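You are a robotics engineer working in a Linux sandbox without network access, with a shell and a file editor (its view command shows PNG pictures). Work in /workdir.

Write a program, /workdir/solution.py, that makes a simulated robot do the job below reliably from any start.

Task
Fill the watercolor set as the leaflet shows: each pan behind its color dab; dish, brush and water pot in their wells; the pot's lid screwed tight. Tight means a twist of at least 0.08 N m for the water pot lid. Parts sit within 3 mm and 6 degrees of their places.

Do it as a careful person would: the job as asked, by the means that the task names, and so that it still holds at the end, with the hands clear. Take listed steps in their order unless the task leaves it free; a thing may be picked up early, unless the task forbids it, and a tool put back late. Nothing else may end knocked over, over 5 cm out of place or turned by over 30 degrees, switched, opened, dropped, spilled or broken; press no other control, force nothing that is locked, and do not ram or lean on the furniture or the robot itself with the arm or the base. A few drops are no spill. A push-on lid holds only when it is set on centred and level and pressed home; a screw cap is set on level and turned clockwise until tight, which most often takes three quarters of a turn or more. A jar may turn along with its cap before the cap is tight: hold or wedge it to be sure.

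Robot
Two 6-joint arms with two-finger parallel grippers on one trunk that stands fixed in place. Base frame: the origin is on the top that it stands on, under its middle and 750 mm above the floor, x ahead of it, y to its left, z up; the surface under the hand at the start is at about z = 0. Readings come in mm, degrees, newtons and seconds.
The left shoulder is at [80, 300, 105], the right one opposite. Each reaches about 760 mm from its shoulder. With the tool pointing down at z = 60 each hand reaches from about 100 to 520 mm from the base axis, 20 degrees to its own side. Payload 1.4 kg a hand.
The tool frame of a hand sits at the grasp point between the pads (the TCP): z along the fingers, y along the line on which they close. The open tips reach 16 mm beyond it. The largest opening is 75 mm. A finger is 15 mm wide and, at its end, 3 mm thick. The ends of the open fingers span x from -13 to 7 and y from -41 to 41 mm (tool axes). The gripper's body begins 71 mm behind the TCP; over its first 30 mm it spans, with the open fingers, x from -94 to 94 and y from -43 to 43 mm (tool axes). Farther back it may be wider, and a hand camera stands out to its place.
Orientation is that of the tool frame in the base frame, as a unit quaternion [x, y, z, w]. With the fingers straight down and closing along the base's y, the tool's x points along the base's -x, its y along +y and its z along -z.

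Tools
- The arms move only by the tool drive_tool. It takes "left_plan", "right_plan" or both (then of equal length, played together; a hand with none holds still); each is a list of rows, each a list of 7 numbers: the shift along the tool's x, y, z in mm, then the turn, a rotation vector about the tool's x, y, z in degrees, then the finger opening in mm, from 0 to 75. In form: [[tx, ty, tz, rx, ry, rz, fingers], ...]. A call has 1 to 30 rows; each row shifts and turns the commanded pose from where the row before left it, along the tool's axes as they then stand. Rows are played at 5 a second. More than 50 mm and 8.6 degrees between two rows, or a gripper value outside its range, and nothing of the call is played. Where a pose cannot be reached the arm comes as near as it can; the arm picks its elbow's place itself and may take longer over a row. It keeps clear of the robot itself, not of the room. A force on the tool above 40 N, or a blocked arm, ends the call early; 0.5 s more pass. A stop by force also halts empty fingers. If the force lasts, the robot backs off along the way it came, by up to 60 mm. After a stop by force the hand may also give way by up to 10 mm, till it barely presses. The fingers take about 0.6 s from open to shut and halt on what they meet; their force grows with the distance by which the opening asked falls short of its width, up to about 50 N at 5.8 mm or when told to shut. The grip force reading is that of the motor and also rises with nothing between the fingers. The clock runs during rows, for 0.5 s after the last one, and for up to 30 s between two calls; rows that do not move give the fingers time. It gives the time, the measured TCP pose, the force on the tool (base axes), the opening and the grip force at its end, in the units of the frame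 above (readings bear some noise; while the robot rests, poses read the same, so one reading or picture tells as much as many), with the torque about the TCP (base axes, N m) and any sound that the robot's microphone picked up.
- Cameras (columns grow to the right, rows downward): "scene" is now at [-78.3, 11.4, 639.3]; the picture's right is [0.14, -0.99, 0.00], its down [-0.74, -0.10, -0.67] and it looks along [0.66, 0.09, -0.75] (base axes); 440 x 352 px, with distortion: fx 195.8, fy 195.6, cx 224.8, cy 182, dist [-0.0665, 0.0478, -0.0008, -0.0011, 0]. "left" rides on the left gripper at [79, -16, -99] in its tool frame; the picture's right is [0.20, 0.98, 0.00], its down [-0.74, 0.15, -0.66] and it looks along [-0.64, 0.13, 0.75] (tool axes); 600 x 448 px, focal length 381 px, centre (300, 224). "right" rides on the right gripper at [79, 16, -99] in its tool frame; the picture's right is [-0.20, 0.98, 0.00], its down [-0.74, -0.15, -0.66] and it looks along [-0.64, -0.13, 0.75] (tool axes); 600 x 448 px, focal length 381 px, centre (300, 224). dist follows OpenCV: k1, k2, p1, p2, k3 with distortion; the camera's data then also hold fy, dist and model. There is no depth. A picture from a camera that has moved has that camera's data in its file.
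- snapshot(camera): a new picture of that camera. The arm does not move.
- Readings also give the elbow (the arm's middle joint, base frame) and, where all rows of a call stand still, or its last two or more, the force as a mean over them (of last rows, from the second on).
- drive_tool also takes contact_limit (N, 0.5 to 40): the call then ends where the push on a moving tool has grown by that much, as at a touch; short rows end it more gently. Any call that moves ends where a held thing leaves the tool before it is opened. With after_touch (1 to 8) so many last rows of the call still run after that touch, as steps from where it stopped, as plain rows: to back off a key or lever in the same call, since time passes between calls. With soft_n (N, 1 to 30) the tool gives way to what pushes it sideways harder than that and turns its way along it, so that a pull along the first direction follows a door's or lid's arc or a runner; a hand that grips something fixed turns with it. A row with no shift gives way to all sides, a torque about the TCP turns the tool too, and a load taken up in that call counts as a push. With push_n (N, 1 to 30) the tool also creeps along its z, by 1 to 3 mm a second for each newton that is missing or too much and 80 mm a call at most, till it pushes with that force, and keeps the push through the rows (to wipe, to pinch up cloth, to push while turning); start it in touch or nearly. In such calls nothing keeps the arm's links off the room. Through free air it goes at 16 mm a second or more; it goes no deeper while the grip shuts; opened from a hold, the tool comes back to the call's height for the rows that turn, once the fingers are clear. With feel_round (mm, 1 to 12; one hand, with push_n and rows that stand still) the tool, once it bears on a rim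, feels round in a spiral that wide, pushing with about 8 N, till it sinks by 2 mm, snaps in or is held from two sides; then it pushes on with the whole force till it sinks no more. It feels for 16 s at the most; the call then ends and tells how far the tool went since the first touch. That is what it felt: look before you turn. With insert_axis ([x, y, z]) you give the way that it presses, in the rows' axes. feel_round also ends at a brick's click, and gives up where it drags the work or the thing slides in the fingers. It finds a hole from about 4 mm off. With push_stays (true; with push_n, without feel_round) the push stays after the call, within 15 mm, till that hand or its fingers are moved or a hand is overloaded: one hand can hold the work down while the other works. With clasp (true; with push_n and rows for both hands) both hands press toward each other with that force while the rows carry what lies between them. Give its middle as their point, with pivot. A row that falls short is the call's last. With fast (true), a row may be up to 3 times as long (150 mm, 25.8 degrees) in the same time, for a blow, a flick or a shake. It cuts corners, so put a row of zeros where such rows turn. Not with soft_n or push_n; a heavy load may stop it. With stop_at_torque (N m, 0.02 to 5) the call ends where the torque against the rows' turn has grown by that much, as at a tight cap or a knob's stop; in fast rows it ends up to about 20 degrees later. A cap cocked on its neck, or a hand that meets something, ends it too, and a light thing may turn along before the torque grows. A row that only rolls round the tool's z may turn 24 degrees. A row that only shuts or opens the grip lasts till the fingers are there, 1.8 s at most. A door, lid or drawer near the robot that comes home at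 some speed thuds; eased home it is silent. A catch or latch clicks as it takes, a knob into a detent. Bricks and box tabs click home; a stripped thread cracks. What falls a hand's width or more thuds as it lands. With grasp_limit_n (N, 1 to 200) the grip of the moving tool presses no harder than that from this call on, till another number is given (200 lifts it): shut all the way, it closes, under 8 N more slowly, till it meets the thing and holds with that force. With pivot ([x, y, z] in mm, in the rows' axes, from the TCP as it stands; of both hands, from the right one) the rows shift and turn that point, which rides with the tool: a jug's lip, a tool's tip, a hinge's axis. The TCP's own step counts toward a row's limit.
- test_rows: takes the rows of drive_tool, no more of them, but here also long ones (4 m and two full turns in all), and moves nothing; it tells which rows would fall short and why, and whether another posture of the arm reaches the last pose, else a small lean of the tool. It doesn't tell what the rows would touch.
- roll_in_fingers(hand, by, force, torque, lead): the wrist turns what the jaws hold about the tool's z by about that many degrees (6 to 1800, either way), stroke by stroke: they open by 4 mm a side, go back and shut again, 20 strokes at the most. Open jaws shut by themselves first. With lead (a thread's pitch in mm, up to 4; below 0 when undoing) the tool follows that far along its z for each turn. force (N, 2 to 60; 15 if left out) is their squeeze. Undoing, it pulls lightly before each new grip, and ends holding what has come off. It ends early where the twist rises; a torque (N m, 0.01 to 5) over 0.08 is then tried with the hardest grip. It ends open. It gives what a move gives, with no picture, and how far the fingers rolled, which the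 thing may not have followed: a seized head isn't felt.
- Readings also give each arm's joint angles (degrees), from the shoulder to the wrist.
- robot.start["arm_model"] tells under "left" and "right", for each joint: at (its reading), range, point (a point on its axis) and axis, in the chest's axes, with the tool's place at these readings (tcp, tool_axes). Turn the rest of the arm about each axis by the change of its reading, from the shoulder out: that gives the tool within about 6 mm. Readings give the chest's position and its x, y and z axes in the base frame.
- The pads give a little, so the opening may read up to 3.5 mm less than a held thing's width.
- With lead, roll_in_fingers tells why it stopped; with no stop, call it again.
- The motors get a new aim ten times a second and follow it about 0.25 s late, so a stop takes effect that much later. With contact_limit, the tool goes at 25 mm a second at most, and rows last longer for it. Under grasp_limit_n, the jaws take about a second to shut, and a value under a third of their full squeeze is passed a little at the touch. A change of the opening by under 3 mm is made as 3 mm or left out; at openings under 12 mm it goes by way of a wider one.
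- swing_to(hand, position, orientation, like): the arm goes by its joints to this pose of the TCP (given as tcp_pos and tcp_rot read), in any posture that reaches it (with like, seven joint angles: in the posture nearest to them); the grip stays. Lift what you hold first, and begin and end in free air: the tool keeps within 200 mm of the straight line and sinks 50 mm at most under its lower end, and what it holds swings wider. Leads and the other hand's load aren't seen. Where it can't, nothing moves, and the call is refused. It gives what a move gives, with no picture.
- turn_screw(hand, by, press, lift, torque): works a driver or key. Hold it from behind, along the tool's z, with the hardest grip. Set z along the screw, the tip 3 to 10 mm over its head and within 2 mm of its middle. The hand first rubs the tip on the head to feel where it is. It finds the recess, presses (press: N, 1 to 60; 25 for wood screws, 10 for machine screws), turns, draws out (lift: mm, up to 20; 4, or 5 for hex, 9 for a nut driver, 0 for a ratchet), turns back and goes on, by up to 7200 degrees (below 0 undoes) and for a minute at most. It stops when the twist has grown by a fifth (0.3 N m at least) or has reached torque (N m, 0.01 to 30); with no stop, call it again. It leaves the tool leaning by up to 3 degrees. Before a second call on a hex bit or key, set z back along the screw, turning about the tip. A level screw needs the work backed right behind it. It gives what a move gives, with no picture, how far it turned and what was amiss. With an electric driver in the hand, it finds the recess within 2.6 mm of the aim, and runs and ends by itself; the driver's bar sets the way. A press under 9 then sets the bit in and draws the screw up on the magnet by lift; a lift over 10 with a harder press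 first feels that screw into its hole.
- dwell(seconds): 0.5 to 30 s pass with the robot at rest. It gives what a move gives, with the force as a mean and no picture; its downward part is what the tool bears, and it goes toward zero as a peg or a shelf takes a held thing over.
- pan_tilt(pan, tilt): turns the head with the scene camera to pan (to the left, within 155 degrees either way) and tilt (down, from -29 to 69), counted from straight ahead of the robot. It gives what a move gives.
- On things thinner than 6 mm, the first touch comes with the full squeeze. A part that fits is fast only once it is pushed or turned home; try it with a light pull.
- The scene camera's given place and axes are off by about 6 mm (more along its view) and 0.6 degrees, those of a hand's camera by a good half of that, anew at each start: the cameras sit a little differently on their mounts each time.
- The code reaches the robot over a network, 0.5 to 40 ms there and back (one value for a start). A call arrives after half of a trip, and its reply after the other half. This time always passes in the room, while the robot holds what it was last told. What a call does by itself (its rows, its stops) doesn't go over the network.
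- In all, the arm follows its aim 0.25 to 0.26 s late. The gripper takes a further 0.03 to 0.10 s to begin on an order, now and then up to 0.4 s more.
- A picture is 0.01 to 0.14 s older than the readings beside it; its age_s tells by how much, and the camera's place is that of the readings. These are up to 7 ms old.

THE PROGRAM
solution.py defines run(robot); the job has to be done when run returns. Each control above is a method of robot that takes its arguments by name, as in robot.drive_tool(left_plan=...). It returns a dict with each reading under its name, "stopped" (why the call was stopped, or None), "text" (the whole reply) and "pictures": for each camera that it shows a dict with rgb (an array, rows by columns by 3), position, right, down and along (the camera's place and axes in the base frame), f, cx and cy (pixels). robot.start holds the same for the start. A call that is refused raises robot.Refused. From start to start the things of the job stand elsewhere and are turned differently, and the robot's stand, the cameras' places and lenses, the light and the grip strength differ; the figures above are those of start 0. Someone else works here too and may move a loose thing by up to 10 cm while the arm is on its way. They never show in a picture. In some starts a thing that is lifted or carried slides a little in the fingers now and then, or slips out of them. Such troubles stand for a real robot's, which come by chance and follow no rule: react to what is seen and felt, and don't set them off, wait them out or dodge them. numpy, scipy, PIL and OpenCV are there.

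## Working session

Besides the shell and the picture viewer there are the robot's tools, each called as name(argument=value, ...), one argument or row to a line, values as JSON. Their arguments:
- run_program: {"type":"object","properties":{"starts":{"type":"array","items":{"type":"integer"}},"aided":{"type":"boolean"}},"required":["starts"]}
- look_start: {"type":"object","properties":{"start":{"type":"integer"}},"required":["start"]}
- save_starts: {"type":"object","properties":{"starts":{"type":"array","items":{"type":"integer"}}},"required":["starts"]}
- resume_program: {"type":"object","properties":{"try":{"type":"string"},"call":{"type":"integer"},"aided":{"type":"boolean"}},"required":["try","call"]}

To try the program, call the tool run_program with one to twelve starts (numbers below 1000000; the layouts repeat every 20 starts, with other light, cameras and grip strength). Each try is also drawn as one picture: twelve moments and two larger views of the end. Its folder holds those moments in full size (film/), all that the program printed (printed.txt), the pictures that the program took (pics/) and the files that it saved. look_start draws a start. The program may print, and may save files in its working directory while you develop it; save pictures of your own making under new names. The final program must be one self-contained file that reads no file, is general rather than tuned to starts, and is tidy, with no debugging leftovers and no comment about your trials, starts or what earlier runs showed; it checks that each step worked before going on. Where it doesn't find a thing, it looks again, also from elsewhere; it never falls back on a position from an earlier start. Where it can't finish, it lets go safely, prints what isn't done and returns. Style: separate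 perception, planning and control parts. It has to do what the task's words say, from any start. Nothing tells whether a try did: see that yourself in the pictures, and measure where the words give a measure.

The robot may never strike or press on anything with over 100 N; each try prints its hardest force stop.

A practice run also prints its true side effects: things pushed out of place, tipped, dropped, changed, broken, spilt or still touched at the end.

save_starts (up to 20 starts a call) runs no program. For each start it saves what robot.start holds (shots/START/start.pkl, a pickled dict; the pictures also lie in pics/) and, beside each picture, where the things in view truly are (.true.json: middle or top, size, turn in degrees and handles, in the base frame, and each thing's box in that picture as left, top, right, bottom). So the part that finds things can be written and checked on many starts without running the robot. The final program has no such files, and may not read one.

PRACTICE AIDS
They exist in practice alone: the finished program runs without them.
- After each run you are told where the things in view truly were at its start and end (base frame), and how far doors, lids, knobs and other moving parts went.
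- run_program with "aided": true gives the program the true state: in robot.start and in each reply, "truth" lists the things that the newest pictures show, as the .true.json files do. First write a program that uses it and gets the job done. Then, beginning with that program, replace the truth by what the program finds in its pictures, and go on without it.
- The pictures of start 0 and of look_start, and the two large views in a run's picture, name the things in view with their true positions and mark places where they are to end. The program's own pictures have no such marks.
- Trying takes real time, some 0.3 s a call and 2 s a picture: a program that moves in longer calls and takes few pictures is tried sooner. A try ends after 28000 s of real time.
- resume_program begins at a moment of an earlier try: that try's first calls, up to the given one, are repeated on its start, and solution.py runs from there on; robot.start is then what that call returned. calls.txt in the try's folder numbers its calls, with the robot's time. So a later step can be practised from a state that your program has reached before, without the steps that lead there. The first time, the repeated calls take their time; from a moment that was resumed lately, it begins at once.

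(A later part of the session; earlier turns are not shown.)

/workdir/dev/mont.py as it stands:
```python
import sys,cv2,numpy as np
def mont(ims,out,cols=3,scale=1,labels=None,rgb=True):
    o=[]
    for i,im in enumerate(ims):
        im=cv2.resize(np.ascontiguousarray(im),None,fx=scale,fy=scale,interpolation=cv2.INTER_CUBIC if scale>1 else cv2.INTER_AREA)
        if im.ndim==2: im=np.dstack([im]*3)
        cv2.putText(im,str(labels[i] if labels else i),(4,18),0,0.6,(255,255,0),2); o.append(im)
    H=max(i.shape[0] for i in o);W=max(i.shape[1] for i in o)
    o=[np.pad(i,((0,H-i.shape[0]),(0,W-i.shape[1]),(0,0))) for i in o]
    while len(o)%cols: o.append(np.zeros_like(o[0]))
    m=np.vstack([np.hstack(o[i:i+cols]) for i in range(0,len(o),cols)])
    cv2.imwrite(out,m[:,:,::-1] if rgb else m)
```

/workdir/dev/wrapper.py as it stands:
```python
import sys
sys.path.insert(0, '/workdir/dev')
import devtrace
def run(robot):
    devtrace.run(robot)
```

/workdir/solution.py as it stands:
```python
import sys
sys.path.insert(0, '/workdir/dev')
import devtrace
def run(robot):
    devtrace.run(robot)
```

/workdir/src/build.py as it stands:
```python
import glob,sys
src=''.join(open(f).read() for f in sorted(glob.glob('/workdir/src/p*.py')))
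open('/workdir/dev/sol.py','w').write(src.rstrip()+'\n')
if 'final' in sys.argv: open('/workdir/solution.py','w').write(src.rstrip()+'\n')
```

View /workdir/v/a.png

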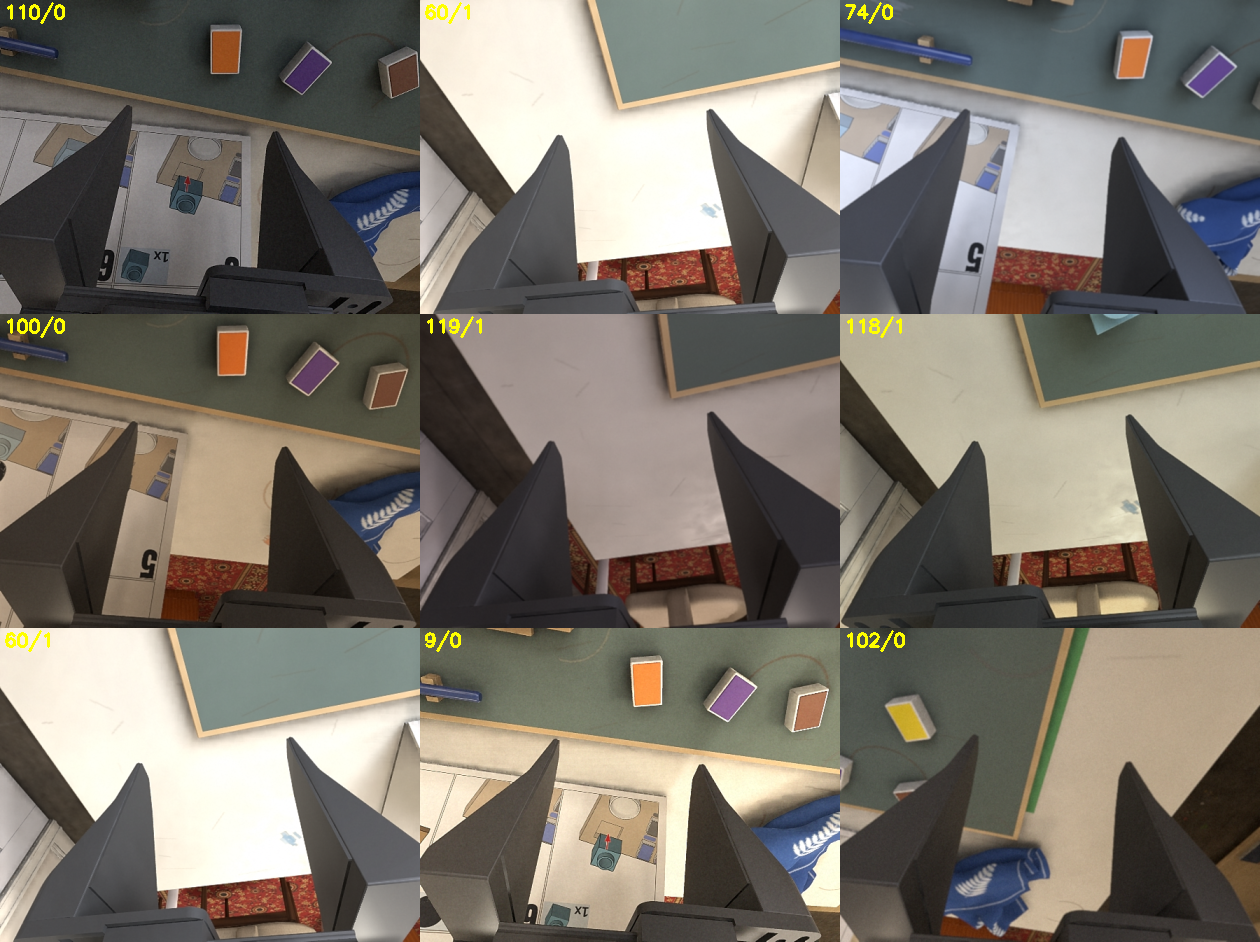

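```bash
cd /workdir; python3 src/build.py final; head -20 solution.py; wc -l solution.py; printf 'import sol\ndef main(robot): sol.run(robot)\n' > dev/cfg.py
```

```text
"""Fill the watercolor set: pans, brush, dish, water pot and the pot's lid.

All work is done in the *set frame*: its origin lies on the table under the middle of the wooden
holder, x points away from the robot, y to the left and z up. Lengths are in mm, angles in degrees.
The arms' readings are several degrees off, so each hand camera picture of the holder or the board
also calibrates its arm.
"""
import itertools
from dataclasses import dataclass, field
from typing import NamedTuple

import cv2
import numpy as np
from scipy.ndimage import gaussian_filter1d
from scipy.optimize import linear_sum_assignment
from scipy.spatial import ConvexHull
from scipy.spatial.transform import Rotation

# ======================================================================================
# Dimensions of the set and of the hand
2043 solution.py
```

run_program(
  starts=[67,110,74,100],
)

```text
start 67: the program ran to its end; ended at 738 s after 402 calls; force stops 0; side effects: none; picture: runs/023_start67/film.png
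truly, at the start (base frame, mm): large watercolor pan middle [330.0, 540.0, 19.0], turned -68.0 degrees; large watercolor pan middle [250.0, 540.0, 19.0], turned -77.0 degrees; large watercolor pan middle [250.0, 30.0, 19.0], turned -89.0 degrees; square water pot middle [258.0, -124.0, 33.0], turned -95.0 degrees; large watercolor pan middle [170.0, 410.0, 19.0], turned -99.0 degrees; large watercolor pan middle [322.0, 488.0, 19.0], turned -75.0 degrees; short wash brush middle [359.0, 220.0, 23.0], turned -90.0 degrees; large watercolor pan middle [162.0, 45.0, 19.0], turned 50.0 degrees; large watercolor pan middle [170.0, 475.0, 19.0], turned -94.0 degrees; large watercolor pan middle [170.0, 540.0, 19.0], turned -83.0 degrees; large watercolor pan middle [330.0, 30.0, 19.0], turned -110.0 degrees; large watercolor pan middle [250.0, 410.0, 19.0], turned -110.0 degrees; small mixing dish middle [146.0, -90.0, 20.0], turned -12.0 degrees; large watercolor pan middle [250.0, 475.0, 19.0], turned -102.0 degrees; large watercolor pan middle [330.0, 410.0, 19.0], turned -76.0 degrees; water pot lid middle [286.0, -192.0, 18.0], turned 15.0 degrees
truly, at the end (base frame, mm): large watercolor pan middle [228.0, 245.0, 31.0], turned 90.0 degrees; large watercolor pan middle [281.0, 332.0, 31.0], turned -90.0 degrees; large watercolor pan middle [280.0, 274.0, 31.0], turned -90.0 degrees; square water pot middle [273.0, 122.0, 39.0], turned -89.0 degrees; large watercolor pan middle [280.0, 244.0, 31.0], turned 90.0 degrees; large watercolor pan middle [280.0, 215.0, 31.0], turned 90.0 degrees; short wash brush middle [182.0, 260.0, 29.0], turned -91.0 degrees; large watercolor pan middle [281.0, 187.0, 31.0], turned 90.0 degrees; large watercolor pan middle [229.0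, 332.0, 31.0], turned -90.0 degrees; large watercolor pan middle [228.0, 215.0, 31.0], turned 90.0 degrees; large watercolor pan middle [229.0, 303.0, 31.0], turned -90.0 degrees; large watercolor pan middle [229.0, 274.0, 31.0], turned 90.0 degrees; small mixing dish middle [205.0, 126.0, 33.0], turned 171.0 degrees; large watercolor pan middle [228.0, 187.0, 31.0], turned 90.0 degrees; large watercolor pan middle [280.0, 303.0, 31.0], turned 90.0 degrees; water pot lid middle [273.0, 122.0, 57.0], turned -152.0 degrees
The set is filled and the lid is tight.

start 110: the program ran to its end; ended at 780 s after 404 calls; force stops 0; side effects: none; picture: runs/023_start110/film.png
truly, at the start (base frame, mm): large watercolor pan middle [366.0, 451.0, 19.0], turned -47.0 degrees; large watercolor pan middle [300.0, -70.0, 19.0], turned -89.0 degrees; square water pot middle [246.0, -126.0, 33.0], turned 75.0 degrees; large watercolor pan middle [220.0, 310.0, 19.0], turned -99.0 degrees; large watercolor pan middle [380.0, 375.0, 19.0], turned -110.0 degrees; short wash brush middle [409.0, 120.0, 23.0], turned -90.0 degrees; large watercolor pan middle [220.0, -70.0, 19.0], turned -95.0 degrees; large watercolor pan middle [364.0, -70.0, 19.0], turned -138.0 degrees; large watercolor pan middle [300.0, 310.0, 19.0], turned -110.0 degrees; small mixing dish middle [187.0, -206.0, 20.0], turned 124.0 degrees; large watercolor pan middle [300.0, 375.0, 19.0], turned -102.0 degrees; large watercolor pan middle [380.0, 310.0, 19.0], turned -76.0 degrees; water pot lid middle [315.0, -287.0, 18.0], turned -77.0 degrees; watercolor set leaflet middle [575.0, 159.0, 133.0], turned -85.0 degrees; watercolor board middle [305.0, 120.0, 12.0], turned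 -90.0 degrees; wooden pan holder middle [285.0, 120.0, 21.0], turned -90.0 degrees
truly, at the end (base frame, mm): large watercolor pan middle [279.0, 145.0, 31.0], turned 90.0 degrees; large watercolor pan middle [331.0, 232.0, 31.0], turned -90.0 degrees; large watercolor pan middle [331.0, 174.0, 31.0], turned -90.0 degrees; square water pot middle [323.0, 22.0, 39.0], turned 91.0 degrees; large watercolor pan middle [331.0, 145.0, 31.0], turned 90.0 degrees; large watercolor pan middle [331.0, 116.0, 31.0], turned 90.0 degrees; short wash brush middle [233.0, 161.0, 29.0], turned -90.0 degrees; large watercolor pan middle [331.0, 87.0, 31.0], turned -90.0 degrees; large watercolor pan middle [279.0, 232.0, 31.0], turned -90.0 degrees; large watercolor pan middle [279.0, 116.0, 31.0], turned 90.0 degrees; large watercolor pan middle [279.0, 203.0, 31.0], turned 90.0 degrees; large watercolor pan middle [279.0, 174.0, 31.0], turned 90.0 degrees; small mixing dish middle [254.0, 26.0, 33.0], turned 4.0 degrees; large watercolor pan middle [279.0, 87.0, 31.0], turned 90.0 degrees; large watercolor pan middle [331.0, 203.0, 31.0], turned 90.0 degrees; water pot lid middle [323.0, 22.0, 57.0], turned 111.0 degrees
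The set is filled and the lid is tight.

start 74: the program ran to its end; ended at 1412 s after 704 calls; force stops 0; side effects: none; picture: runs/023_start74/film.png
truly, at the start (base frame, mm): large watercolor pan middle [380.0, 490.0, 19.0], turned -68.0 degrees; large watercolor pan middle [300.0, -20.0, 19.0], turned -89.0 degrees; square water pot middle [123.0, -76.0, 18.0], turned -32.0 degrees; large watercolor pan middle [220.0, 360.0, 19.0], turned -99.0 degrees; large watercolor pan middle [380.0, 425.0, 19.0], turned -110.0 degrees; short wash brush middle [409.0, 170.0, 23.0], turned -90.0 degrees; large watercolor pan middle [225.0, -29.0, 19.0], turned 113.0 degrees; large watercolor pan middle [220.0, 490.0, 19.0], turned -83.0 degrees; large watercolor pan middle [380.0, -20.0, 19.0], turned -110.0 degrees; large watercolor pan middle [300.0, 360.0, 19.0], turned -110.0 degrees; small mixing dish middle [229.0, -243.0, 20.0], turned -177.0 degrees; large watercolor pan middle [380.0, 360.0, 19.0], turned -76.0 degrees; water pot lid middle [362.0, -188.0, 18.0], turned 175.0 degrees; watercolor board middle [305.0, 170.0, 12.0], turned -90.0 degrees; wooden pan holder middle [285.0, 170.0, 21.0], turned -90.0 degrees; watercolor set leaflet middle [561.0, 71.0, 133.0], turned -92.0 degrees
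truly, at the end (base frame, mm): large watercolor pan middle [279.0, 195.0, 31.0], turned 90.0 degrees; large watercolor pan middle [330.0, 282.0, 31.0], turned -90.0 degrees; large watercolor pan middle [330.0, 224.0, 31.0], turned -90.0 degrees; square water pot middle [208.0, -79.0, 33.0], turned 31.0 degrees; large watercolor pan middle [331.0, 195.0, 31.0], turned 90.0 degrees; large watercolor pan middle [331.0, 166.0, 31.0], turned 90.0 degrees; short wash brush middle [233.0, 211.0, 29.0], turned -90.0 degrees; large watercolor pan middle [330.0, 137.0, 31.0], turned 90.0 degrees; large watercolor pan middle [279.0, 282.0, 31.0], turned -90.0 degrees; large watercolor pan middle [278.0, 166.0, 31.0], turned 90.0 degrees; large watercolor pan middle [278.0, 253.0, 31.0], turned 90.0 degrees; large watercolor pan middle [279.0, 223.0, 31.0], turned 90.0 degrees; small mixing dish middle [254.0, 76.0, 33.0], turned -86.0 degrees; large watercolor pan middle [278.0, 137.0, 31.0], turned 90.0 degrees; large watercolor pan middle [331.0, 253.0, 31.0], turned 90.0 degrees; water pot lid middle [362.0, -188.0, 18.0], turned 175.0 degrees
brush: the brush is not as it was seen before
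brush: the brush is not as it was seen before
brush: the brush is not as it was seen before
brush: the brush is not as it was seen before
brush: the brush is not as it was seen before
water pot: the water pot is not as it was seen before
water pot: the water pot is not as it was seen before
water pot: the water pot is not as it was seen before
water pot: the water pot is not as it was seen before
water pot: the water pot is not as it was seen before
water pot: the water pot is not as it was seen before
water pot: the water pot is not as it was seen before
water pot: the water pot is not as it was seen before
water pot: the water pot is not as it was seen before
Not done: water pot, lid.

start 100: the program ran to its end; ended at 771 s after 414 calls; force stops 0; side effects: none; picture: runs/023_start100/film.png
truly, at the start (base frame, mm): large watercolor pan middle [380.0, 440.0, 19.0], turned -68.0 degrees; large watercolor pan middle [300.0, -70.0, 19.0], turned -89.0 degrees; square water pot middle [290.0, -152.0, 33.0], turned 81.0 degrees; large watercolor pan middle [220.0, 310.0, 19.0], turned -99.0 degrees; large watercolor pan middle [380.0, 375.0, 19.0], turned -110.0 degrees; short wash brush middle [409.0, 120.0, 23.0], turned -90.0 degrees; large watercolor pan middle [220.0, -70.0, 19.0], turned -95.0 degrees; large watercolor pan middle [220.0, 375.0, 19.0], turned -94.0 degrees; large watercolor pan middle [363.0, -90.0, 19.0], turned 19.0 degrees; large watercolor pan middle [307.0, 302.0, 19.0], turned -143.0 degrees; small mixing dish middle [210.0, -222.0, 20.0], turned 155.0 degrees; large watercolor pan middle [312.0, 390.0, 19.0], turned -175.0 degrees; large watercolor pan middle [380.0, 310.0, 19.0], turned -76.0 degrees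; water pot lid middle [309.0, -283.0, 18.0], turned 88.0 degrees; watercolor board middle [305.0, 120.0, 12.0], turned -90.0 degrees; wooden pan holder middle [285.0, 120.0, 21.0], turned -90.0 degrees
truly, at the end (base frame, mm): large watercolor pan middle [279.0, 145.0, 31.0], turned 90.0 degrees; large watercolor pan middle [331.0, 232.0, 31.0], turned -90.0 degrees; large watercolor pan middle [331.0, 174.0, 31.0], turned -90.0 degrees; square water pot middle [323.0, 22.0, 39.0], turned 1.0 degrees; large watercolor pan middle [331.0, 145.0, 31.0], turned 90.0 degrees; large watercolor pan middle [331.0, 116.0, 31.0], turned 90.0 degrees; short wash brush middle [233.0, 160.0, 30.0], turned -90.0 degrees; large watercolor pan middle [331.0, 87.0, 31.0], turned -90.0 degrees; large watercolor pan middle [279.0, 232.0, 31.0], turned -90.0 degrees; large watercolor pan middle [279.0, 116.0, 31.0], turned 90.0 degrees; large watercolor pan middle [279.0, 203.0, 31.0], turned 90.0 degrees; large watercolor pan middle [279.0, 174.0, 31.0], turned 90.0 degrees; small mixing dish middle [255.0, 26.0, 33.0], turned 72.0 degrees; large watercolor pan middle [279.0, 87.0, 31.0], turned 90.0 degrees; large watercolor pan middle [331.0, 203.0, 31.0], turned 90.0 degrees; water pot lid middle [323.0, 22.0, 57.0], turned -93.0 degrees
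The set is filled and the lid is tight.
```

```bash
cd /workdir; cp solution.py dev/fallback_023.py; ls runs/023_start74 | head; ls runs/023_start74/pics | wc -l; cat dev/sm.sh; cat dev/cfg.py; cp dev/wrapper.py solution.py
```

```text
calls.txt
film
film.png
pics
printed.txt
solution.py
474
#!/bin/bash
# summary of runs
for d in /workdir/runs/$1*; do echo "== $(basename $d): $(tail -1 $d/log.txt) | looks $(grep -c '] look' $d/log.txt) gone $(grep -c GONE $d/log.txt) plans $(grep -c PLAN $d/log.txt) rests $(grep PLAN $d/log.txt | grep -vc 'rest None')"; cut -c1-160 $d/printed.txt | tail -${2:-8}; grep -E "STOP|SOUND|SHORT" $d/log.txt | grep -v "torque against" | cut -c1-170 | head -${2:-8}; done
import sol
def main(robot): sol.run(robot)
```

View /workdir/runs/023_start74/film.png

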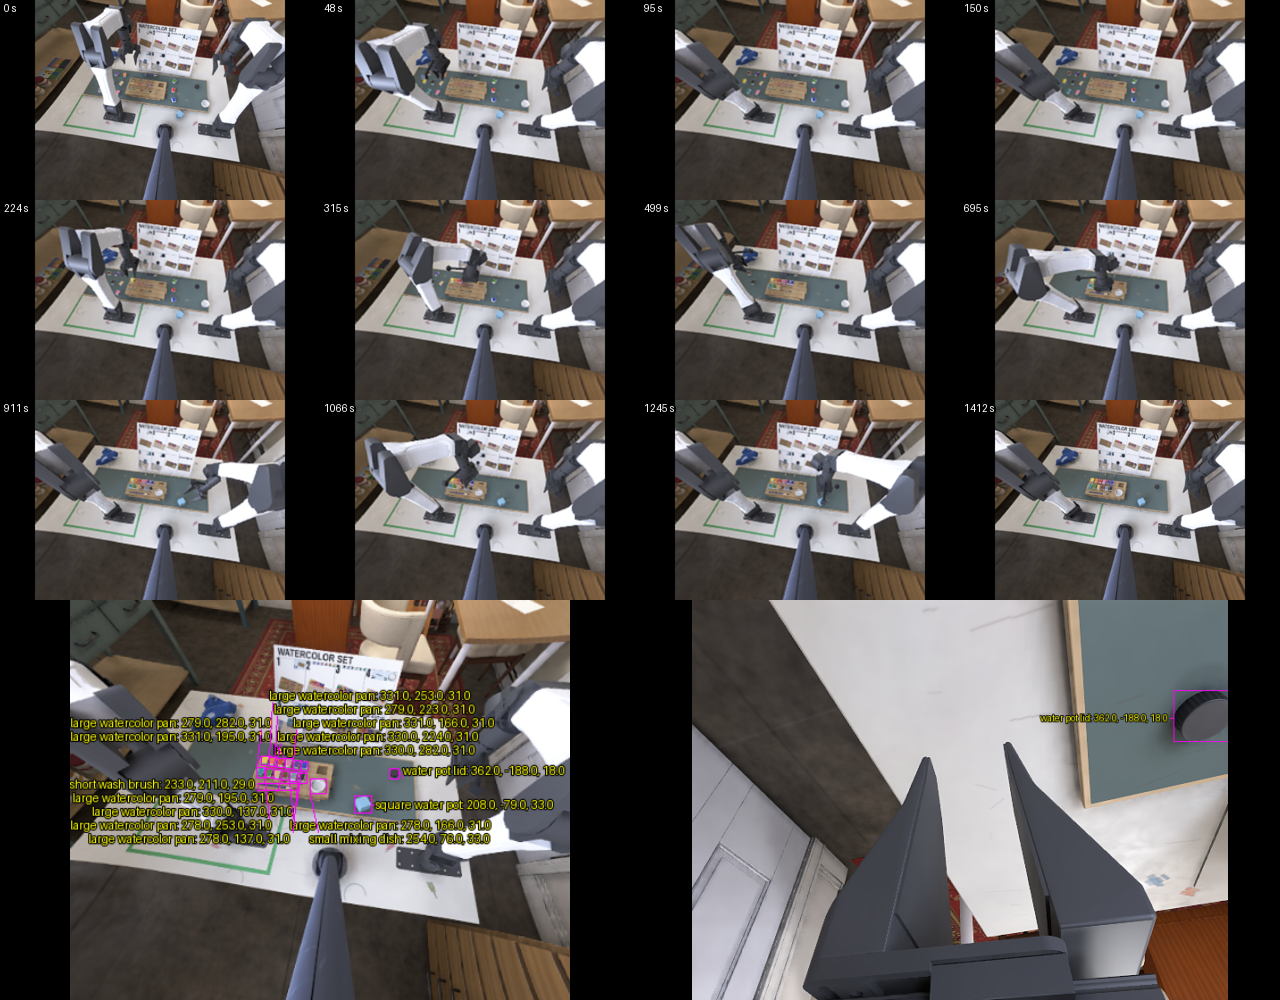

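run_program(
  starts=[74,119,118,102,123,139],
  aided=true,
)

```text
start 74: the program ran to its end; ended at 941 s after 508 calls; force stops 0; side effects: none; picture: runs/024_start74/film.png
truly, at the start (base frame, mm): large watercolor pan middle [380.0, 490.0, 19.0], turned -68.0 degrees; large watercolor pan middle [300.0, -20.0, 19.0], turned -89.0 degrees; square water pot middle [123.0, -76.0, 18.0], turned -32.0 degrees; large watercolor pan middle [220.0, 360.0, 19.0], turned -99.0 degrees; large watercolor pan middle [380.0, 425.0, 19.0], turned -110.0 degrees; short wash brush middle [409.0, 170.0, 23.0], turned -90.0 degrees; large watercolor pan middle [225.0, -29.0, 19.0], turned 113.0 degrees; large watercolor pan middle [220.0, 490.0, 19.0], turned -83.0 degrees; large watercolor pan middle [380.0, -20.0, 19.0], turned -110.0 degrees; large watercolor pan middle [300.0, 360.0, 19.0], turned -110.0 degrees; small mixing dish middle [229.0, -243.0, 20.0], turned -177.0 degrees; large watercolor pan middle [380.0, 360.0, 19.0], turned -76.0 degrees; water pot lid middle [362.0, -188.0, 18.0], turned 175.0 degrees; watercolor board middle [305.0, 170.0, 12.0], turned -90.0 degrees; wooden pan holder middle [285.0, 170.0, 21.0], turned -90.0 degrees; watercolor set leaflet middle [561.0, 71.0, 133.0], turned -92.0 degrees
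truly, at the end (base frame, mm): large watercolor pan middle [278.0, 195.0, 31.0], turned 90.0 degrees; large watercolor pan middle [331.0, 282.0, 31.0], turned -90.0 degrees; large watercolor pan middle [330.0, 224.0, 31.0], turned -90.0 degrees; square water pot middle [323.0, 72.0, 39.0], turned 1.0 degrees; large watercolor pan middle [331.0, 195.0, 31.0], turned 90.0 degrees; large watercolor pan middle [330.0, 166.0, 31.0], turned 90.0 degrees; short wash brush middle [233.0, 211.0, 29.0], turned -90.0 degrees; large watercolor pan middle [330.0, 137.0, 31.0], turned 90.0 degrees; large watercolor pan middle [278.0, 281.0, 31.0], turned -90.0 degrees; large watercolor pan middle [279.0, 166.0, 31.0], turned 90.0 degrees; large watercolor pan middle [279.0, 253.0, 31.0], turned 90.0 degrees; large watercolor pan middle [278.0, 223.0, 31.0], turned 90.0 degrees; small mixing dish middle [254.0, 75.0, 33.0], turned -89.0 degrees; large watercolor pan middle [279.0, 137.0, 31.0], turned 90.0 degrees; large watercolor pan middle [330.0, 253.0, 31.0], turned 90.0 degrees; water pot lid middle [323.0, 72.0, 57.0], turned 23.0 degrees
The set is filled and the lid is tight.

start 119: the program ran to its end; ended at 782 s after 437 calls; force stops 0; side effects: none; picture: runs/024_start119/film.png
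truly, at the start (base frame, mm): large watercolor pan middle [300.0, -20.0, 19.0], turned -89.0 degrees; square water pot middle [321.0, -86.0, 33.0], turned 13.0 degrees; large watercolor pan middle [220.0, 360.0, 19.0], turned -99.0 degrees; large watercolor pan middle [380.0, 425.0, 19.0], turned -110.0 degrees; short wash brush middle [409.0, 170.0, 23.0], turned -90.0 degrees; large watercolor pan middle [204.0, -9.0, 19.0], turned -122.0 degrees; large watercolor pan middle [220.0, 490.0, 19.0], turned -83.0 degrees; large watercolor pan middle [380.0, -20.0, 19.0], turned -110.0 degrees; large watercolor pan middle [300.0, 360.0, 19.0], turned -110.0 degrees; small mixing dish middle [183.0, -133.0, 20.0], turned 28.0 degrees; large watercolor pan middle [380.0, 360.0, 19.0], turned -76.0 degrees; water pot lid middle [317.0, -234.0, 18.0], turned -24.0 degrees; watercolor board middle [305.0, 170.0, 12.0], turned -90.0 degrees; wooden pan holder middle [285.0, 170.0, 21.0], turned -90.0 degrees; watercolor set leaflet middle [570.0, 159.0, 133.0], turned -92.0 degrees; napkin middle [562.0, 577.0, 18.0], its own corners [[598.0, 611.0, 1.0], [642.0, 528.0, 1.0], [567.0, 650.0, 1.0], [527.0, 670.0, 1.0]], 22% lying open
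truly, at the end (base frame, mm): large watercolor pan middle [279.0, 195.0, 31.0], turned -90.0 degrees; large watercolor pan middle [331.0, 282.0, 31.0], turned -90.0 degrees; large watercolor pan middle [331.0, 223.0, 31.0], turned -90.0 degrees; square water pot middle [323.0, 72.0, 39.0], turned 91.0 degrees; large watercolor pan middle [331.0, 195.0, 31.0], turned 90.0 degrees; large watercolor pan middle [331.0, 166.0, 31.0], turned 90.0 degrees; short wash brush middle [233.0, 211.0, 29.0], turned -90.0 degrees; large watercolor pan middle [331.0, 136.0, 31.0], turned -90.0 degrees; large watercolor pan middle [279.0, 282.0, 31.0], turned -90.0 degrees; large watercolor pan middle [279.0, 166.0, 31.0], turned 90.0 degrees; large watercolor pan middle [279.0, 253.0, 31.0], turned 90.0 degrees; large watercolor pan middle [279.0, 223.0, 31.0], turned 90.0 degrees; small mixing dish middle [255.0, 76.0, 33.0], turned -151.0 degrees; large watercolor pan middle [279.0, 136.0, 31.0], turned 90.0 degrees; large watercolor pan middle [331.0, 253.0, 31.0], turned 90.0 degrees; water pot lid middle [323.0, 72.0, 57.0], turned 64.0 degrees
pan 3 of the front row: the pan has slipped out of the fingers
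The set is filled and the lid is tight.

start 118: the program ran to its end; ended at 788 s after 415 calls; force stops 0; side effects: none; picture: runs/024_start118/film.png
truly, at the start (base frame, mm): large watercolor pan middle [380.0, 440.0, 19.0], turned -68.0 degrees; large watercolor pan middle [300.0, -70.0, 19.0], turned -89.0 degrees; square water pot middle [356.0, -252.0, 33.0], turned 104.0 degrees; large watercolor pan middle [220.0, 310.0, 19.0], turned -99.0 degrees; large watercolor pan middle [383.0, 394.0, 19.0], turned -111.0 degrees; short wash brush middle [409.0, 120.0, 23.0], turned -90.0 degrees; large watercolor pan middle [215.0, -89.0, 19.0], turned -84.0 degrees; large watercolor pan middle [220.0, 375.0, 19.0], turned -94.0 degrees; large watercolor pan middle [380.0, -85.0, 19.0], turned 177.0 degrees; large watercolor pan middle [300.0, 310.0, 19.0], turned -110.0 degrees; small mixing dish middle [247.0, -293.0, 20.0], turned -129.0 degrees; large watercolor pan middle [313.0, 383.0, 19.0], turned 103.0 degrees; large watercolor pan middle [380.0, 310.0, 19.0], turned -76.0 degrees; water pot lid middle [292.0, -152.0, 18.0], turned 27.0 degrees; watercolor board middle [305.0, 120.0, 12.0], turned -90.0 degrees; watercolor set leaflet middle [578.0, 140.0, 133.0], turned -85.0 degrees
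truly, at the end (base frame, mm): large watercolor pan middle [279.0, 145.0, 31.0], turned 90.0 degrees; large watercolor pan middle [332.0, 232.0, 31.0], turned -90.0 degrees; large watercolor pan middle [331.0, 174.0, 31.0], turned -90.0 degrees; square water pot middle [323.0, 22.0, 39.0], turned 1.0 degrees; large watercolor pan middle [331.0, 145.0, 31.0], turned 90.0 degrees; large watercolor pan middle [331.0, 115.0, 31.0], turned 90.0 degrees; short wash brush middle [233.0, 161.0, 29.0], turned -90.0 degrees; large watercolor pan middle [331.0, 87.0, 31.0], turned -90.0 degrees; large watercolor pan middle [280.0, 232.0, 31.0], turned -90.0 degrees; large watercolor pan middle [279.0, 116.0, 31.0], turned 90.0 degrees; large watercolor pan middle [279.0, 203.0, 31.0], turned 91.0 degrees; large watercolor pan middle [279.0, 174.0, 31.0], turned -90.0 degrees; small mixing dish middle [255.0, 26.0, 33.0], turned 0.0 degrees; large watercolor pan middle [279.0, 87.0, 31.0], turned -90.0 degrees; large watercolor pan middle [331.0, 203.0, 31.0], turned 90.0 degrees; water pot lid middle [323.0, 22.0, 57.0], turned 154.0 degrees
water pot: the water pot has slipped out of the fingers
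The set is filled and the lid is tight.

start 102: the program ran to its end; ended at 939 s after 483 calls; force stops 0; side effects: none; picture: runs/024_start102/film.png
truly, at the start (base frame, mm): large watercolor pan middle [339.0, 500.0, 19.0], turned 24.0 degrees; large watercolor pan middle [254.0, 503.0, 19.0], turned 114.0 degrees; large watercolor pan middle [250.0, -20.0, 19.0], turned -89.0 degrees; square water pot middle [266.0, -254.0, 33.0], turned 92.0 degrees; large watercolor pan middle [170.0, 360.0, 19.0], turned -99.0 degrees; large watercolor pan middle [330.0, 425.0, 19.0], turned -110.0 degrees; short wash brush middle [359.0, 170.0, 23.0], turned -90.0 degrees; large watercolor pan middle [178.0, -20.0, 19.0], turned -140.0 degrees; large watercolor pan middle [330.0, -20.0, 19.0], turned -110.0 degrees; large watercolor pan middle [250.0, 360.0, 19.0], turned -110.0 degrees; small mixing dish middle [97.0, -138.0, 14.0], turned 85.0 degrees; large watercolor pan middle [250.0, 425.0, 19.0], turned -102.0 degrees; large watercolor pan middle [330.0, 360.0, 19.0], turned -76.0 degrees; water pot lid middle [242.0, -110.0, 18.0], turned 173.0 degrees; napkin middle [512.0, 577.0, 18.0], its own corners [[548.0, 611.0, 1.0], [592.0, 528.0, 1.0], [517.0, 650.0, 1.0], [477.0, 670.0, 1.0]], 22% lying open
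truly, at the end (base frame, mm): large watercolor pan middle [229.0, 195.0, 31.0], turned -90.0 degrees; large watercolor pan middle [281.0, 282.0, 31.0], turned 90.0 degrees; large watercolor pan middle [280.0, 224.0, 31.0], turned -90.0 degrees; square water pot middle [273.0, 72.0, 39.0], turned -89.0 degrees; large watercolor pan middle [280.0, 195.0, 31.0], turned 90.0 degrees; large watercolor pan middle [280.0, 166.0, 31.0], turned 90.0 degrees; short wash brush middle [182.0, 211.0, 29.0], turned -90.0 degrees; large watercolor pan middle [281.0, 137.0, 31.0], turned -90.0 degrees; large watercolor pan middle [229.0, 282.0, 31.0], turned -90.0 degrees; large watercolor pan middle [228.0, 166.0, 31.0], turned 90.0 degrees; large watercolor pan middle [229.0, 253.0, 31.0], turned -90.0 degrees; large watercolor pan middle [229.0, 224.0, 31.0], turned 91.0 degrees; small mixing dish middle [205.0, 76.0, 33.0], turned -94.0 degrees; large watercolor pan middle [229.0, 137.0, 31.0], turned 90.0 degrees; large watercolor pan middle [281.0, 253.0, 31.0], turned 90.0 degrees; water pot lid middle [273.0, 72.0, 57.0], turned -44.0 degrees
dish: the left arm cannot reach there
dish: the left arm cannot reach there
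The set is filled and the lid is tight.

start 123: the program ran to its end; ended at 879 s after 479 calls; force stops 0; side effects: none; picture: runs/024_start123/film.png
truly, at the start (base frame, mm): large watercolor pan middle [379.0, 427.0, 19.0], turned -146.0 degrees; large watercolor pan middle [318.0, -74.0, 19.0], turned 86.0 degrees; square water pot middle [362.0, -140.0, 33.0], turned -82.0 degrees; large watercolor pan middle [220.0, 310.0, 19.0], turned -99.0 degrees; large watercolor pan middle [362.0, 373.0, 19.0], turned 11.0 degrees; short wash brush middle [409.0, 120.0, 23.0], turned -90.0 degrees; large watercolor pan middle [220.0, -70.0, 19.0], turned -95.0 degrees; large watercolor pan middle [220.0, 375.0, 19.0], turned -94.0 degrees; large watercolor pan middle [380.0, -70.0, 19.0], turned -110.0 degrees; large watercolor pan middle [300.0, 310.0, 19.0], turned -110.0 degrees; small mixing dish middle [166.0, -181.0, 18.0], turned 42.0 degrees; large watercolor pan middle [300.0, 375.0, 19.0], turned -102.0 degrees; large watercolor pan middle [370.0, 321.0, 19.0], turned -27.0 degrees; water pot lid middle [371.0, -274.0, 18.0], turned -111.0 degrees; watercolor board middle [305.0, 120.0, 12.0], turned -90.0 degrees; wooden pan holder middle [285.0, 120.0, 21.0], turned -90.0 degrees
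truly, at the end (base frame, mm): large watercolor pan middle [279.0, 145.0, 31.0], turned 90.0 degrees; large watercolor pan middle [331.0, 232.0, 31.0], turned -90.0 degrees; large watercolor pan middle [331.0, 173.0, 31.0], turned 90.0 degrees; square water pot middle [323.0, 22.0, 39.0], turned -89.0 degrees; large watercolor pan middle [331.0, 145.0, 31.0], turned 90.0 degrees; large watercolor pan middle [331.0, 116.0, 31.0], turned -90.0 degrees; short wash brush middle [233.0, 161.0, 29.0], turned -90.0 degrees; large watercolor pan middle [331.0, 87.0, 31.0], turned -90.0 degrees; large watercolor pan middle [279.0, 232.0, 31.0], turned -90.0 degrees; large watercolor pan middle [279.0, 116.0, 31.0], turned 89.0 degrees; large watercolor pan middle [279.0, 203.0, 31.0], turned 90.0 degrees; large watercolor pan middle [279.0, 174.0, 31.0], turned -90.0 degrees; small mixing dish middle [255.0, 26.0, 33.0], turned 39.0 degrees; large watercolor pan middle [279.0, 87.0, 31.0], turned 90.0 degrees; large watercolor pan middle [331.0, 202.0, 31.0], turned -90.0 degrees; water pot lid middle [323.0, 22.0, 57.0], turned 142.0 degrees
pan 4 of the front row: the pan is not as it was seen before
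lid: the lid has slipped out of the fingers
lid: the left arm cannot reach there
The set is filled and the lid is tight.

start 139: the program ran to its end; ended at 911 s after 477 calls; force stops 0; side effects: none; picture: runs/024_start139/film.png
truly, at the start (base frame, mm): large watercolor pan middle [300.0, -20.0, 19.0], turned -89.0 degrees; square water pot middle [321.0, -86.0, 33.0], turned 13.0 degrees; large watercolor pan middle [220.0, 360.0, 19.0], turned -99.0 degrees; large watercolor pan middle [380.0, 425.0, 19.0], turned -110.0 degrees; short wash brush middle [409.0, 170.0, 23.0], turned -90.0 degrees; large watercolor pan middle [204.0, -9.0, 19.0], turned -122.0 degrees; large watercolor pan middle [220.0, 490.0, 19.0], turned -83.0 degrees; large watercolor pan middle [380.0, -20.0, 19.0], turned -110.0 degrees; large watercolor pan middle [300.0, 360.0, 19.0], turned -110.0 degrees; small mixing dish middle [183.0, -133.0, 20.0], turned 28.0 degrees; large watercolor pan middle [380.0, 360.0, 19.0], turned -76.0 degrees; water pot lid middle [317.0, -234.0, 18.0], turned -24.0 degrees; watercolor board middle [305.0, 170.0, 12.0], turned -90.0 degrees; wooden pan holder middle [285.0, 170.0, 21.0], turned -90.0 degrees; watercolor set leaflet middle [570.0, 159.0, 133.0], turned -92.0 degrees; napkin middle [562.0, 577.0, 18.0], its own corners [[598.0, 611.0, 1.0], [642.0, 528.0, 1.0], [567.0, 650.0, 1.0], [527.0, 670.0, 1.0]], 22% lying open
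truly, at the end (base frame, mm): large watercolor pan middle [279.0, 195.0, 31.0], turned -90.0 degrees; large watercolor pan middle [331.0, 282.0, 31.0], turned -90.0 degrees; large watercolor pan middle [331.0, 224.0, 31.0], turned -90.0 degrees; square water pot middle [322.0, 71.0, 39.0], turned 90.0 degrees; large watercolor pan middle [331.0, 195.0, 31.0], turned 90.0 degrees; large watercolor pan middle [331.0, 166.0, 31.0], turned 90.0 degrees; short wash brush middle [233.0, 211.0, 29.0], turned -90.0 degrees; large watercolor pan middle [331.0, 137.0, 31.0], turned -90.0 degrees; large watercolor pan middle [279.0, 282.0, 31.0], turned -90.0 degrees; large watercolor pan middle [279.0, 165.0, 31.0], turned 90.0 degrees; large watercolor pan middle [279.0, 253.0, 31.0], turned 90.0 degrees; large watercolor pan middle [279.0, 224.0, 31.0], turned 90.0 degrees; small mixing dish middle [255.0, 76.0, 33.0], turned -156.0 degrees; large watercolor pan middle [279.0, 137.0, 31.0], turned 90.0 degrees; large watercolor pan middle [331.0, 253.0, 31.0], turned 90.0 degrees; water pot lid middle [322.0, 71.0, 57.0], turned 53.0 degrees
lid: the lid is not as it was seen before
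The set is filled and the lid is tight.
```

```bash
cd /workdir; d=runs/023_start74; head -5 $d/calls.txt | cut -c1-200; sed -n '330,335p' $d/calls.txt | cut -c1-200; ls $d/pics | sed -n '1,8p;300,304p'; cat $d/pics/$(ls $d/pics | grep json | sed -n 150p); dev/sm.sh 024 4
```

```text
1 1.8 s drive_tool
2 2.5 s drive_tool
3 2.5 s snapshot
4 3.5 s drive_tool
5 3.5 s snapshot
330 609.4 s drive_tool
331 613.7 s drive_tool
332 617.3 s drive_tool
333 617.3 s snapshot
334 620.3 s drive_tool
335 621.7 s drive_tool
000_left.json
000_left.png
000_right.json
000_right.png
000_scene.json
000_scene.png
003_left.json
003_left.png
543_right.png
546_right.json
546_right.png
548_right.json
548_right.png
{"position": [244.7, -107.1, 207.7], "right": [0.9105, 0.3854, -0.1495], "down": [0.3957, -0.9173, 0.0453], "along": [-0.1197, -0.1004, -0.9877], "f": 381.0, "cx": 300.0, "cy": 224.0, "age_s": 0.129}== 024_start102: [483   939s] END real 1293 cpu 190 | looks 118 gone 2 plans 18 rests 0
dish: the left arm cannot reach there
dish: the left arm cannot reach there
The set is filled and the lid is tight.
[350   663s]    SHORT [", approached as far as the arm can: row 1 (row 1: the arm would meet the robot's body; short by 20.0 mm and 1.0 degrees)"]
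[355   680s]    SHORT [", approached as far as the arm can: row 1 (row 1: the arm would meet the robot's body; short by 11.0 mm and 0.0 degrees)"]
[470   918s]    STOP drive_tool stopped in row 12 (left hand): the torque grew by the amount asked; the commanded pose is now the measured one
[474   925s]    STOP drive_tool stopped in row 3 (left hand): the torque grew by the amount asked; the commanded pose is now the measured one
== 024_start118: [415   788s] END real 1139 cpu 133 | looks 101 gone 2 plans 17 rests 0
water pot: the water pot has slipped out of the fingers
The set is filled and the lid is tight.
[337   647s]    STOP drive_tool stopped in row 11 (right hand): the held thing left the tool; the commanded pose is now the measured one
[401   765s]    STOP drive_tool stopped in row 9 (left hand): the torque grew by the amount asked; the commanded pose is now the measured one
[406   773s]    STOP drive_tool stopped in row 3 (left hand): the torque grew by the amount asked; the commanded pose is now the measured one
== 024_start119: [437   782s] END real 1044 cpu 106 | looks 102 gone 1 plans 18 rests 1
pan 3 of the front row: the pan has slipped out of the fingers
The set is filled and the lid is tight.
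[222   401s]    STOP drive_tool stopped in row 6 (left hand): the held thing left the tool; the commanded pose is now the measured one
[424   758s]    STOP drive_tool stopped in row 9 (left hand): the torque grew by the amount asked; the commanded pose is now the measured one
[428   765s]    STOP drive_tool stopped in row 4 (left hand): the torque grew by the amount asked; the commanded pose is now the measured one
== 024_start123: [479   879s] END real 1241 cpu 164 | looks 120 gone 2 plans 20 rests 2
pan 4 of the front row: the pan is not as it was seen before
lid: the lid has slipped out of the fingers
lid: the left arm cannot reach there
The set is filled and the lid is tight.
[379   706s]    STOP drive_tool stopped in row 12 (right hand): the held thing left the tool; the commanded pose is now the measured one
[387   723s]    SHORT ['ched as far as the arm can: row 13 (row 13: joint 4 at its end (1 is at the shoulder); short by 21.0 mm and 7.0 degrees)']
[463   854s]    STOP drive_tool stopped in row 6 (left hand): the torque grew by the amount asked; the commanded pose is now the measured one
[468   862s]    STOP drive_tool stopped in row 4 (left hand): the torque grew by the amount asked; the commanded pose is now the measured one
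== 024_start139: [477   911s] END real 1273 cpu 114 | looks 106 gone 2 plans 18 rests 2
lid: the lid is not as it was seen before
The set is filled and the lid is tight.
[422   776s]    STOP drive_tool stopped in row 9 (left hand): the torque grew by the amount asked; the commanded pose is now the measured one
[426   782s]    STOP drive_tool stopped in row 4 (left hand): the torque grew by the amount asked; the commanded pose is now the measured one
[464   889s]    STOP drive_tool stopped in row 4 (left hand): the torque grew by the amount asked; the commanded pose is now the measured one
[468   896s]    STOP drive_tool stopped in row 3 (left hand): the torque grew by the amount asked; the commanded pose is now the measured one
== 024_start74: [508   941s] END real 1235 cpu 139 | looks 119 gone 1 plans 19 rests 3
The set is filled and the lid is tight.
[396   763s]    STOP drive_tool stopped in row 2 (left hand): the force on the tool changed by as much as was asked; the commanded pose now lies on the row's line, as far
[494   920s]    STOP drive_tool stopped in row 9 (left hand): the torque grew by the amount asked; the commanded pose is now the measured one
[499   928s]    STOP drive_tool stopped in row 3 (left hand): the torque grew by the amount asked; the commanded pose is now the measured one
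```

```bash
cd /workdir/dev; python3 - <<'E'
import glob,cv2,os
from mont import mont
fs=sorted(glob.glob('../runs/023_start74/pics/*.png'),key=lambda f:int(os.path.basename(f).split('_')[0]))
n=[int(os.path.basename(f).split('_')[0]) for f in fs]
sel=[f for f,k in zip(fs,n) if 440<=k<=560][:36]
mont([cv2.imread(f)[:385,:,::-1] for f in sel],'../v/a.png',6,0.5,[os.path.basename(f)[:5] for f in sel])
E
```

```text
(no output)
```

View /workdir/v/a.png

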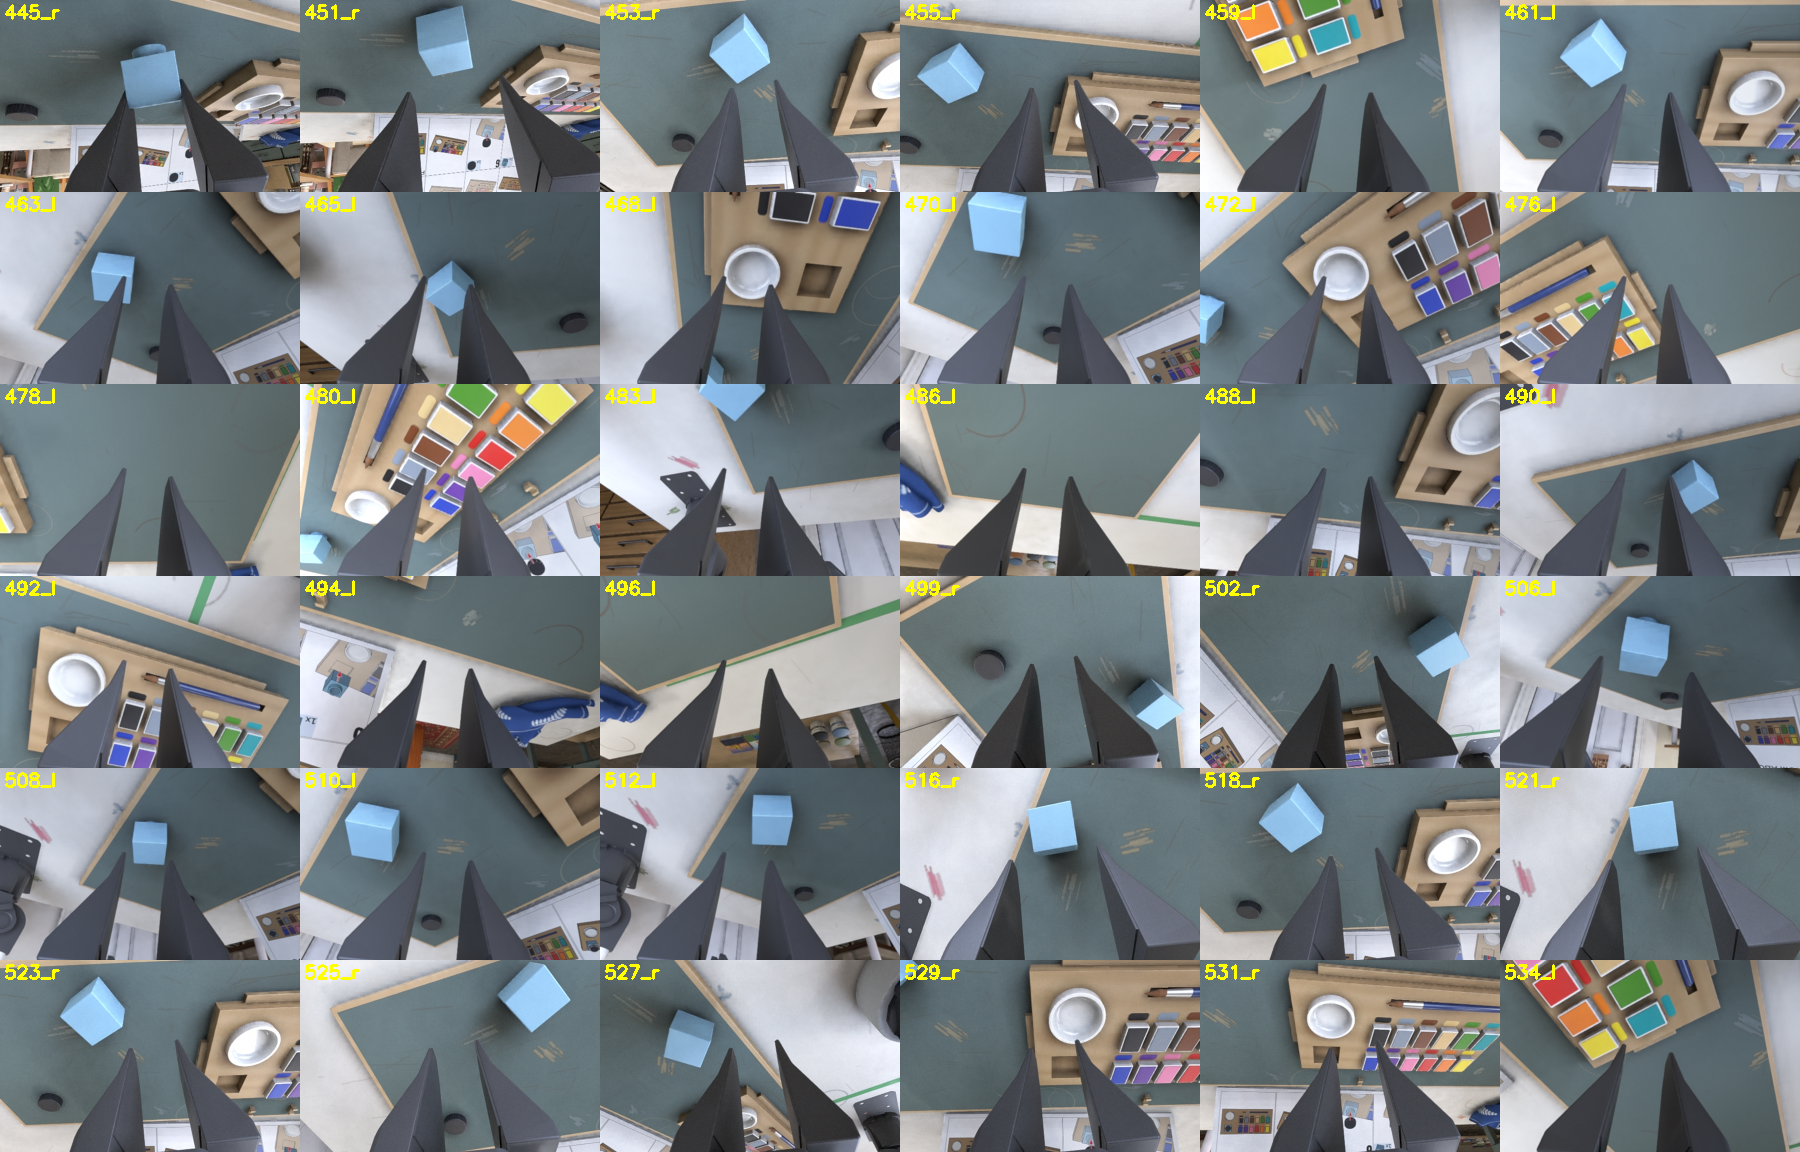

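```bash
cd /workdir/dev; python3 - <<'E'
import glob,cv2,os
from mont import mont
fs=sorted(glob.glob('../runs/023_start74/pics/*.png'),key=lambda f:int(os.path.basename(f).split('_')[0]))
n=[int(os.path.basename(f).split('_')[0]) for f in fs]
sel=[f for f,k in zip(fs,n) if 318<=k<=446][:40]
print(len(sel))
mont([cv2.imread(f)[:385,:,::-1] for f in sel],'../v/a.png',6,0.5,[os.path.basename(f)[:5] for f in sel])
E
grep -n "water pot" ../runs/024_start74/log.txt | cut -c1-200 | head -30
```

```text
30
144:[ 88   193s]      new water pot [-162.3 -246.4   17.9] y-142 t90 ERR[-0.3 -0.4 -0.1] dy-19.6 tt90 rinf
148:[ 90   197s]      upd water pot [-162.5 -246.2   17.9] y-117 t90 ERR[-0.5 -0.2 -0.1] dy4.6 tt90 r214
465:[362   690s] FILL water pot
466:[362   690s] PLAN water pot: right w36.0 water pot [-162.5 -246.2   17.9] y-117 t90 ERR[-0.5 -0.2 -0.1] dy4.6 tt90 tilt 10->10 rest [ -79.5 -314.5   30. ] cpu 1.0
472:[367   709s]      upd water pot [-163.4 -245.1   16. ] y-44 t93 ERR[-1.4  0.9 -2. ] dy-12.3 tt90 r174
479:[374   724s]      held water pot [ -67.5 -300.8   47.6] y24 t88 ERR[ 0.5  1.2 -0.4] dy-8.3 tt87 d [ 1.3  0.1 -1.2  0.5 -1.6 -0.1] sup 0.91 n 57
485:[382   732s]      upd water pot [ -64.7 -300.    30.2] y-148 t90 ERR[0.3 1.  0.2] dy39.8 tt90 r169
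486:[382   732s] PLAN water pot: left w36.0 water pot [ -64.7 -300.    30.2] y-148 t90 ERR[0.3 1.  0.2] dy39.8 tt90 tilt 30->40 rest [ -65. -190.   12.] cpu 1.0
492:[386   745s]      upd water pot [ -64.9 -301.1   30.2] y-164 t90 ERR[ 0.1 -0.1  0.2] dy24.1 tt90 r166
499:[392   757s]      held water pot [ -65.9 -188.9   45.6] y-75 t22 ERR[ 0.1  0.1 -0.4] dy0.4 tt20 d [ 0.8  0.1  0.3 -0.2  1.6 -0.3] sup 0.76 n 50
506:[400   766s]      upd water pot [ -68.8 -182.2   34. ] y-76 t0 ERR[0.2 0.8 1. ] dy0.2 tt0 r164
507:[400   766s] PLAN water pot: left w36.0 water pot [ -68.8 -182.2   34. ] y-76 t0 ERR[0.2 0.8 1. ] dy0.2 tt0 tilt 0->0 rest None cpu 0.0
511:[402   769s]      upd water pot [ -68.7 -182.9   33.3] y-76 t0 ERR[0.3 0.1 0.3] dy0.2 tt0 r168
518:[410   782s]      held water pot [ 38.6 -99.7  65.8] y-0 t0 ERR[ 0.6  0.3 -0.2] dy-0.1 tt0 d [-0.1  0.1 -0.1  0.1  0.5  0.1] sup 0.89 n 79
522:[413   788s]      held water pot [ 38.3 -97.7  39. ] y0 t1 ERR[0.3 0.3 0. ] dy0.5 tt1 d [-0.2  0.1 -0.1 -0.2 -0.3 -0.2] sup 0.87 n 61
526:[417   792s]      upd water pot [ 38.1 -98.1  38.5] y0 t0 ERR[ 0.1 -0.1 -0.5] dy0.0 tt0 r167
```

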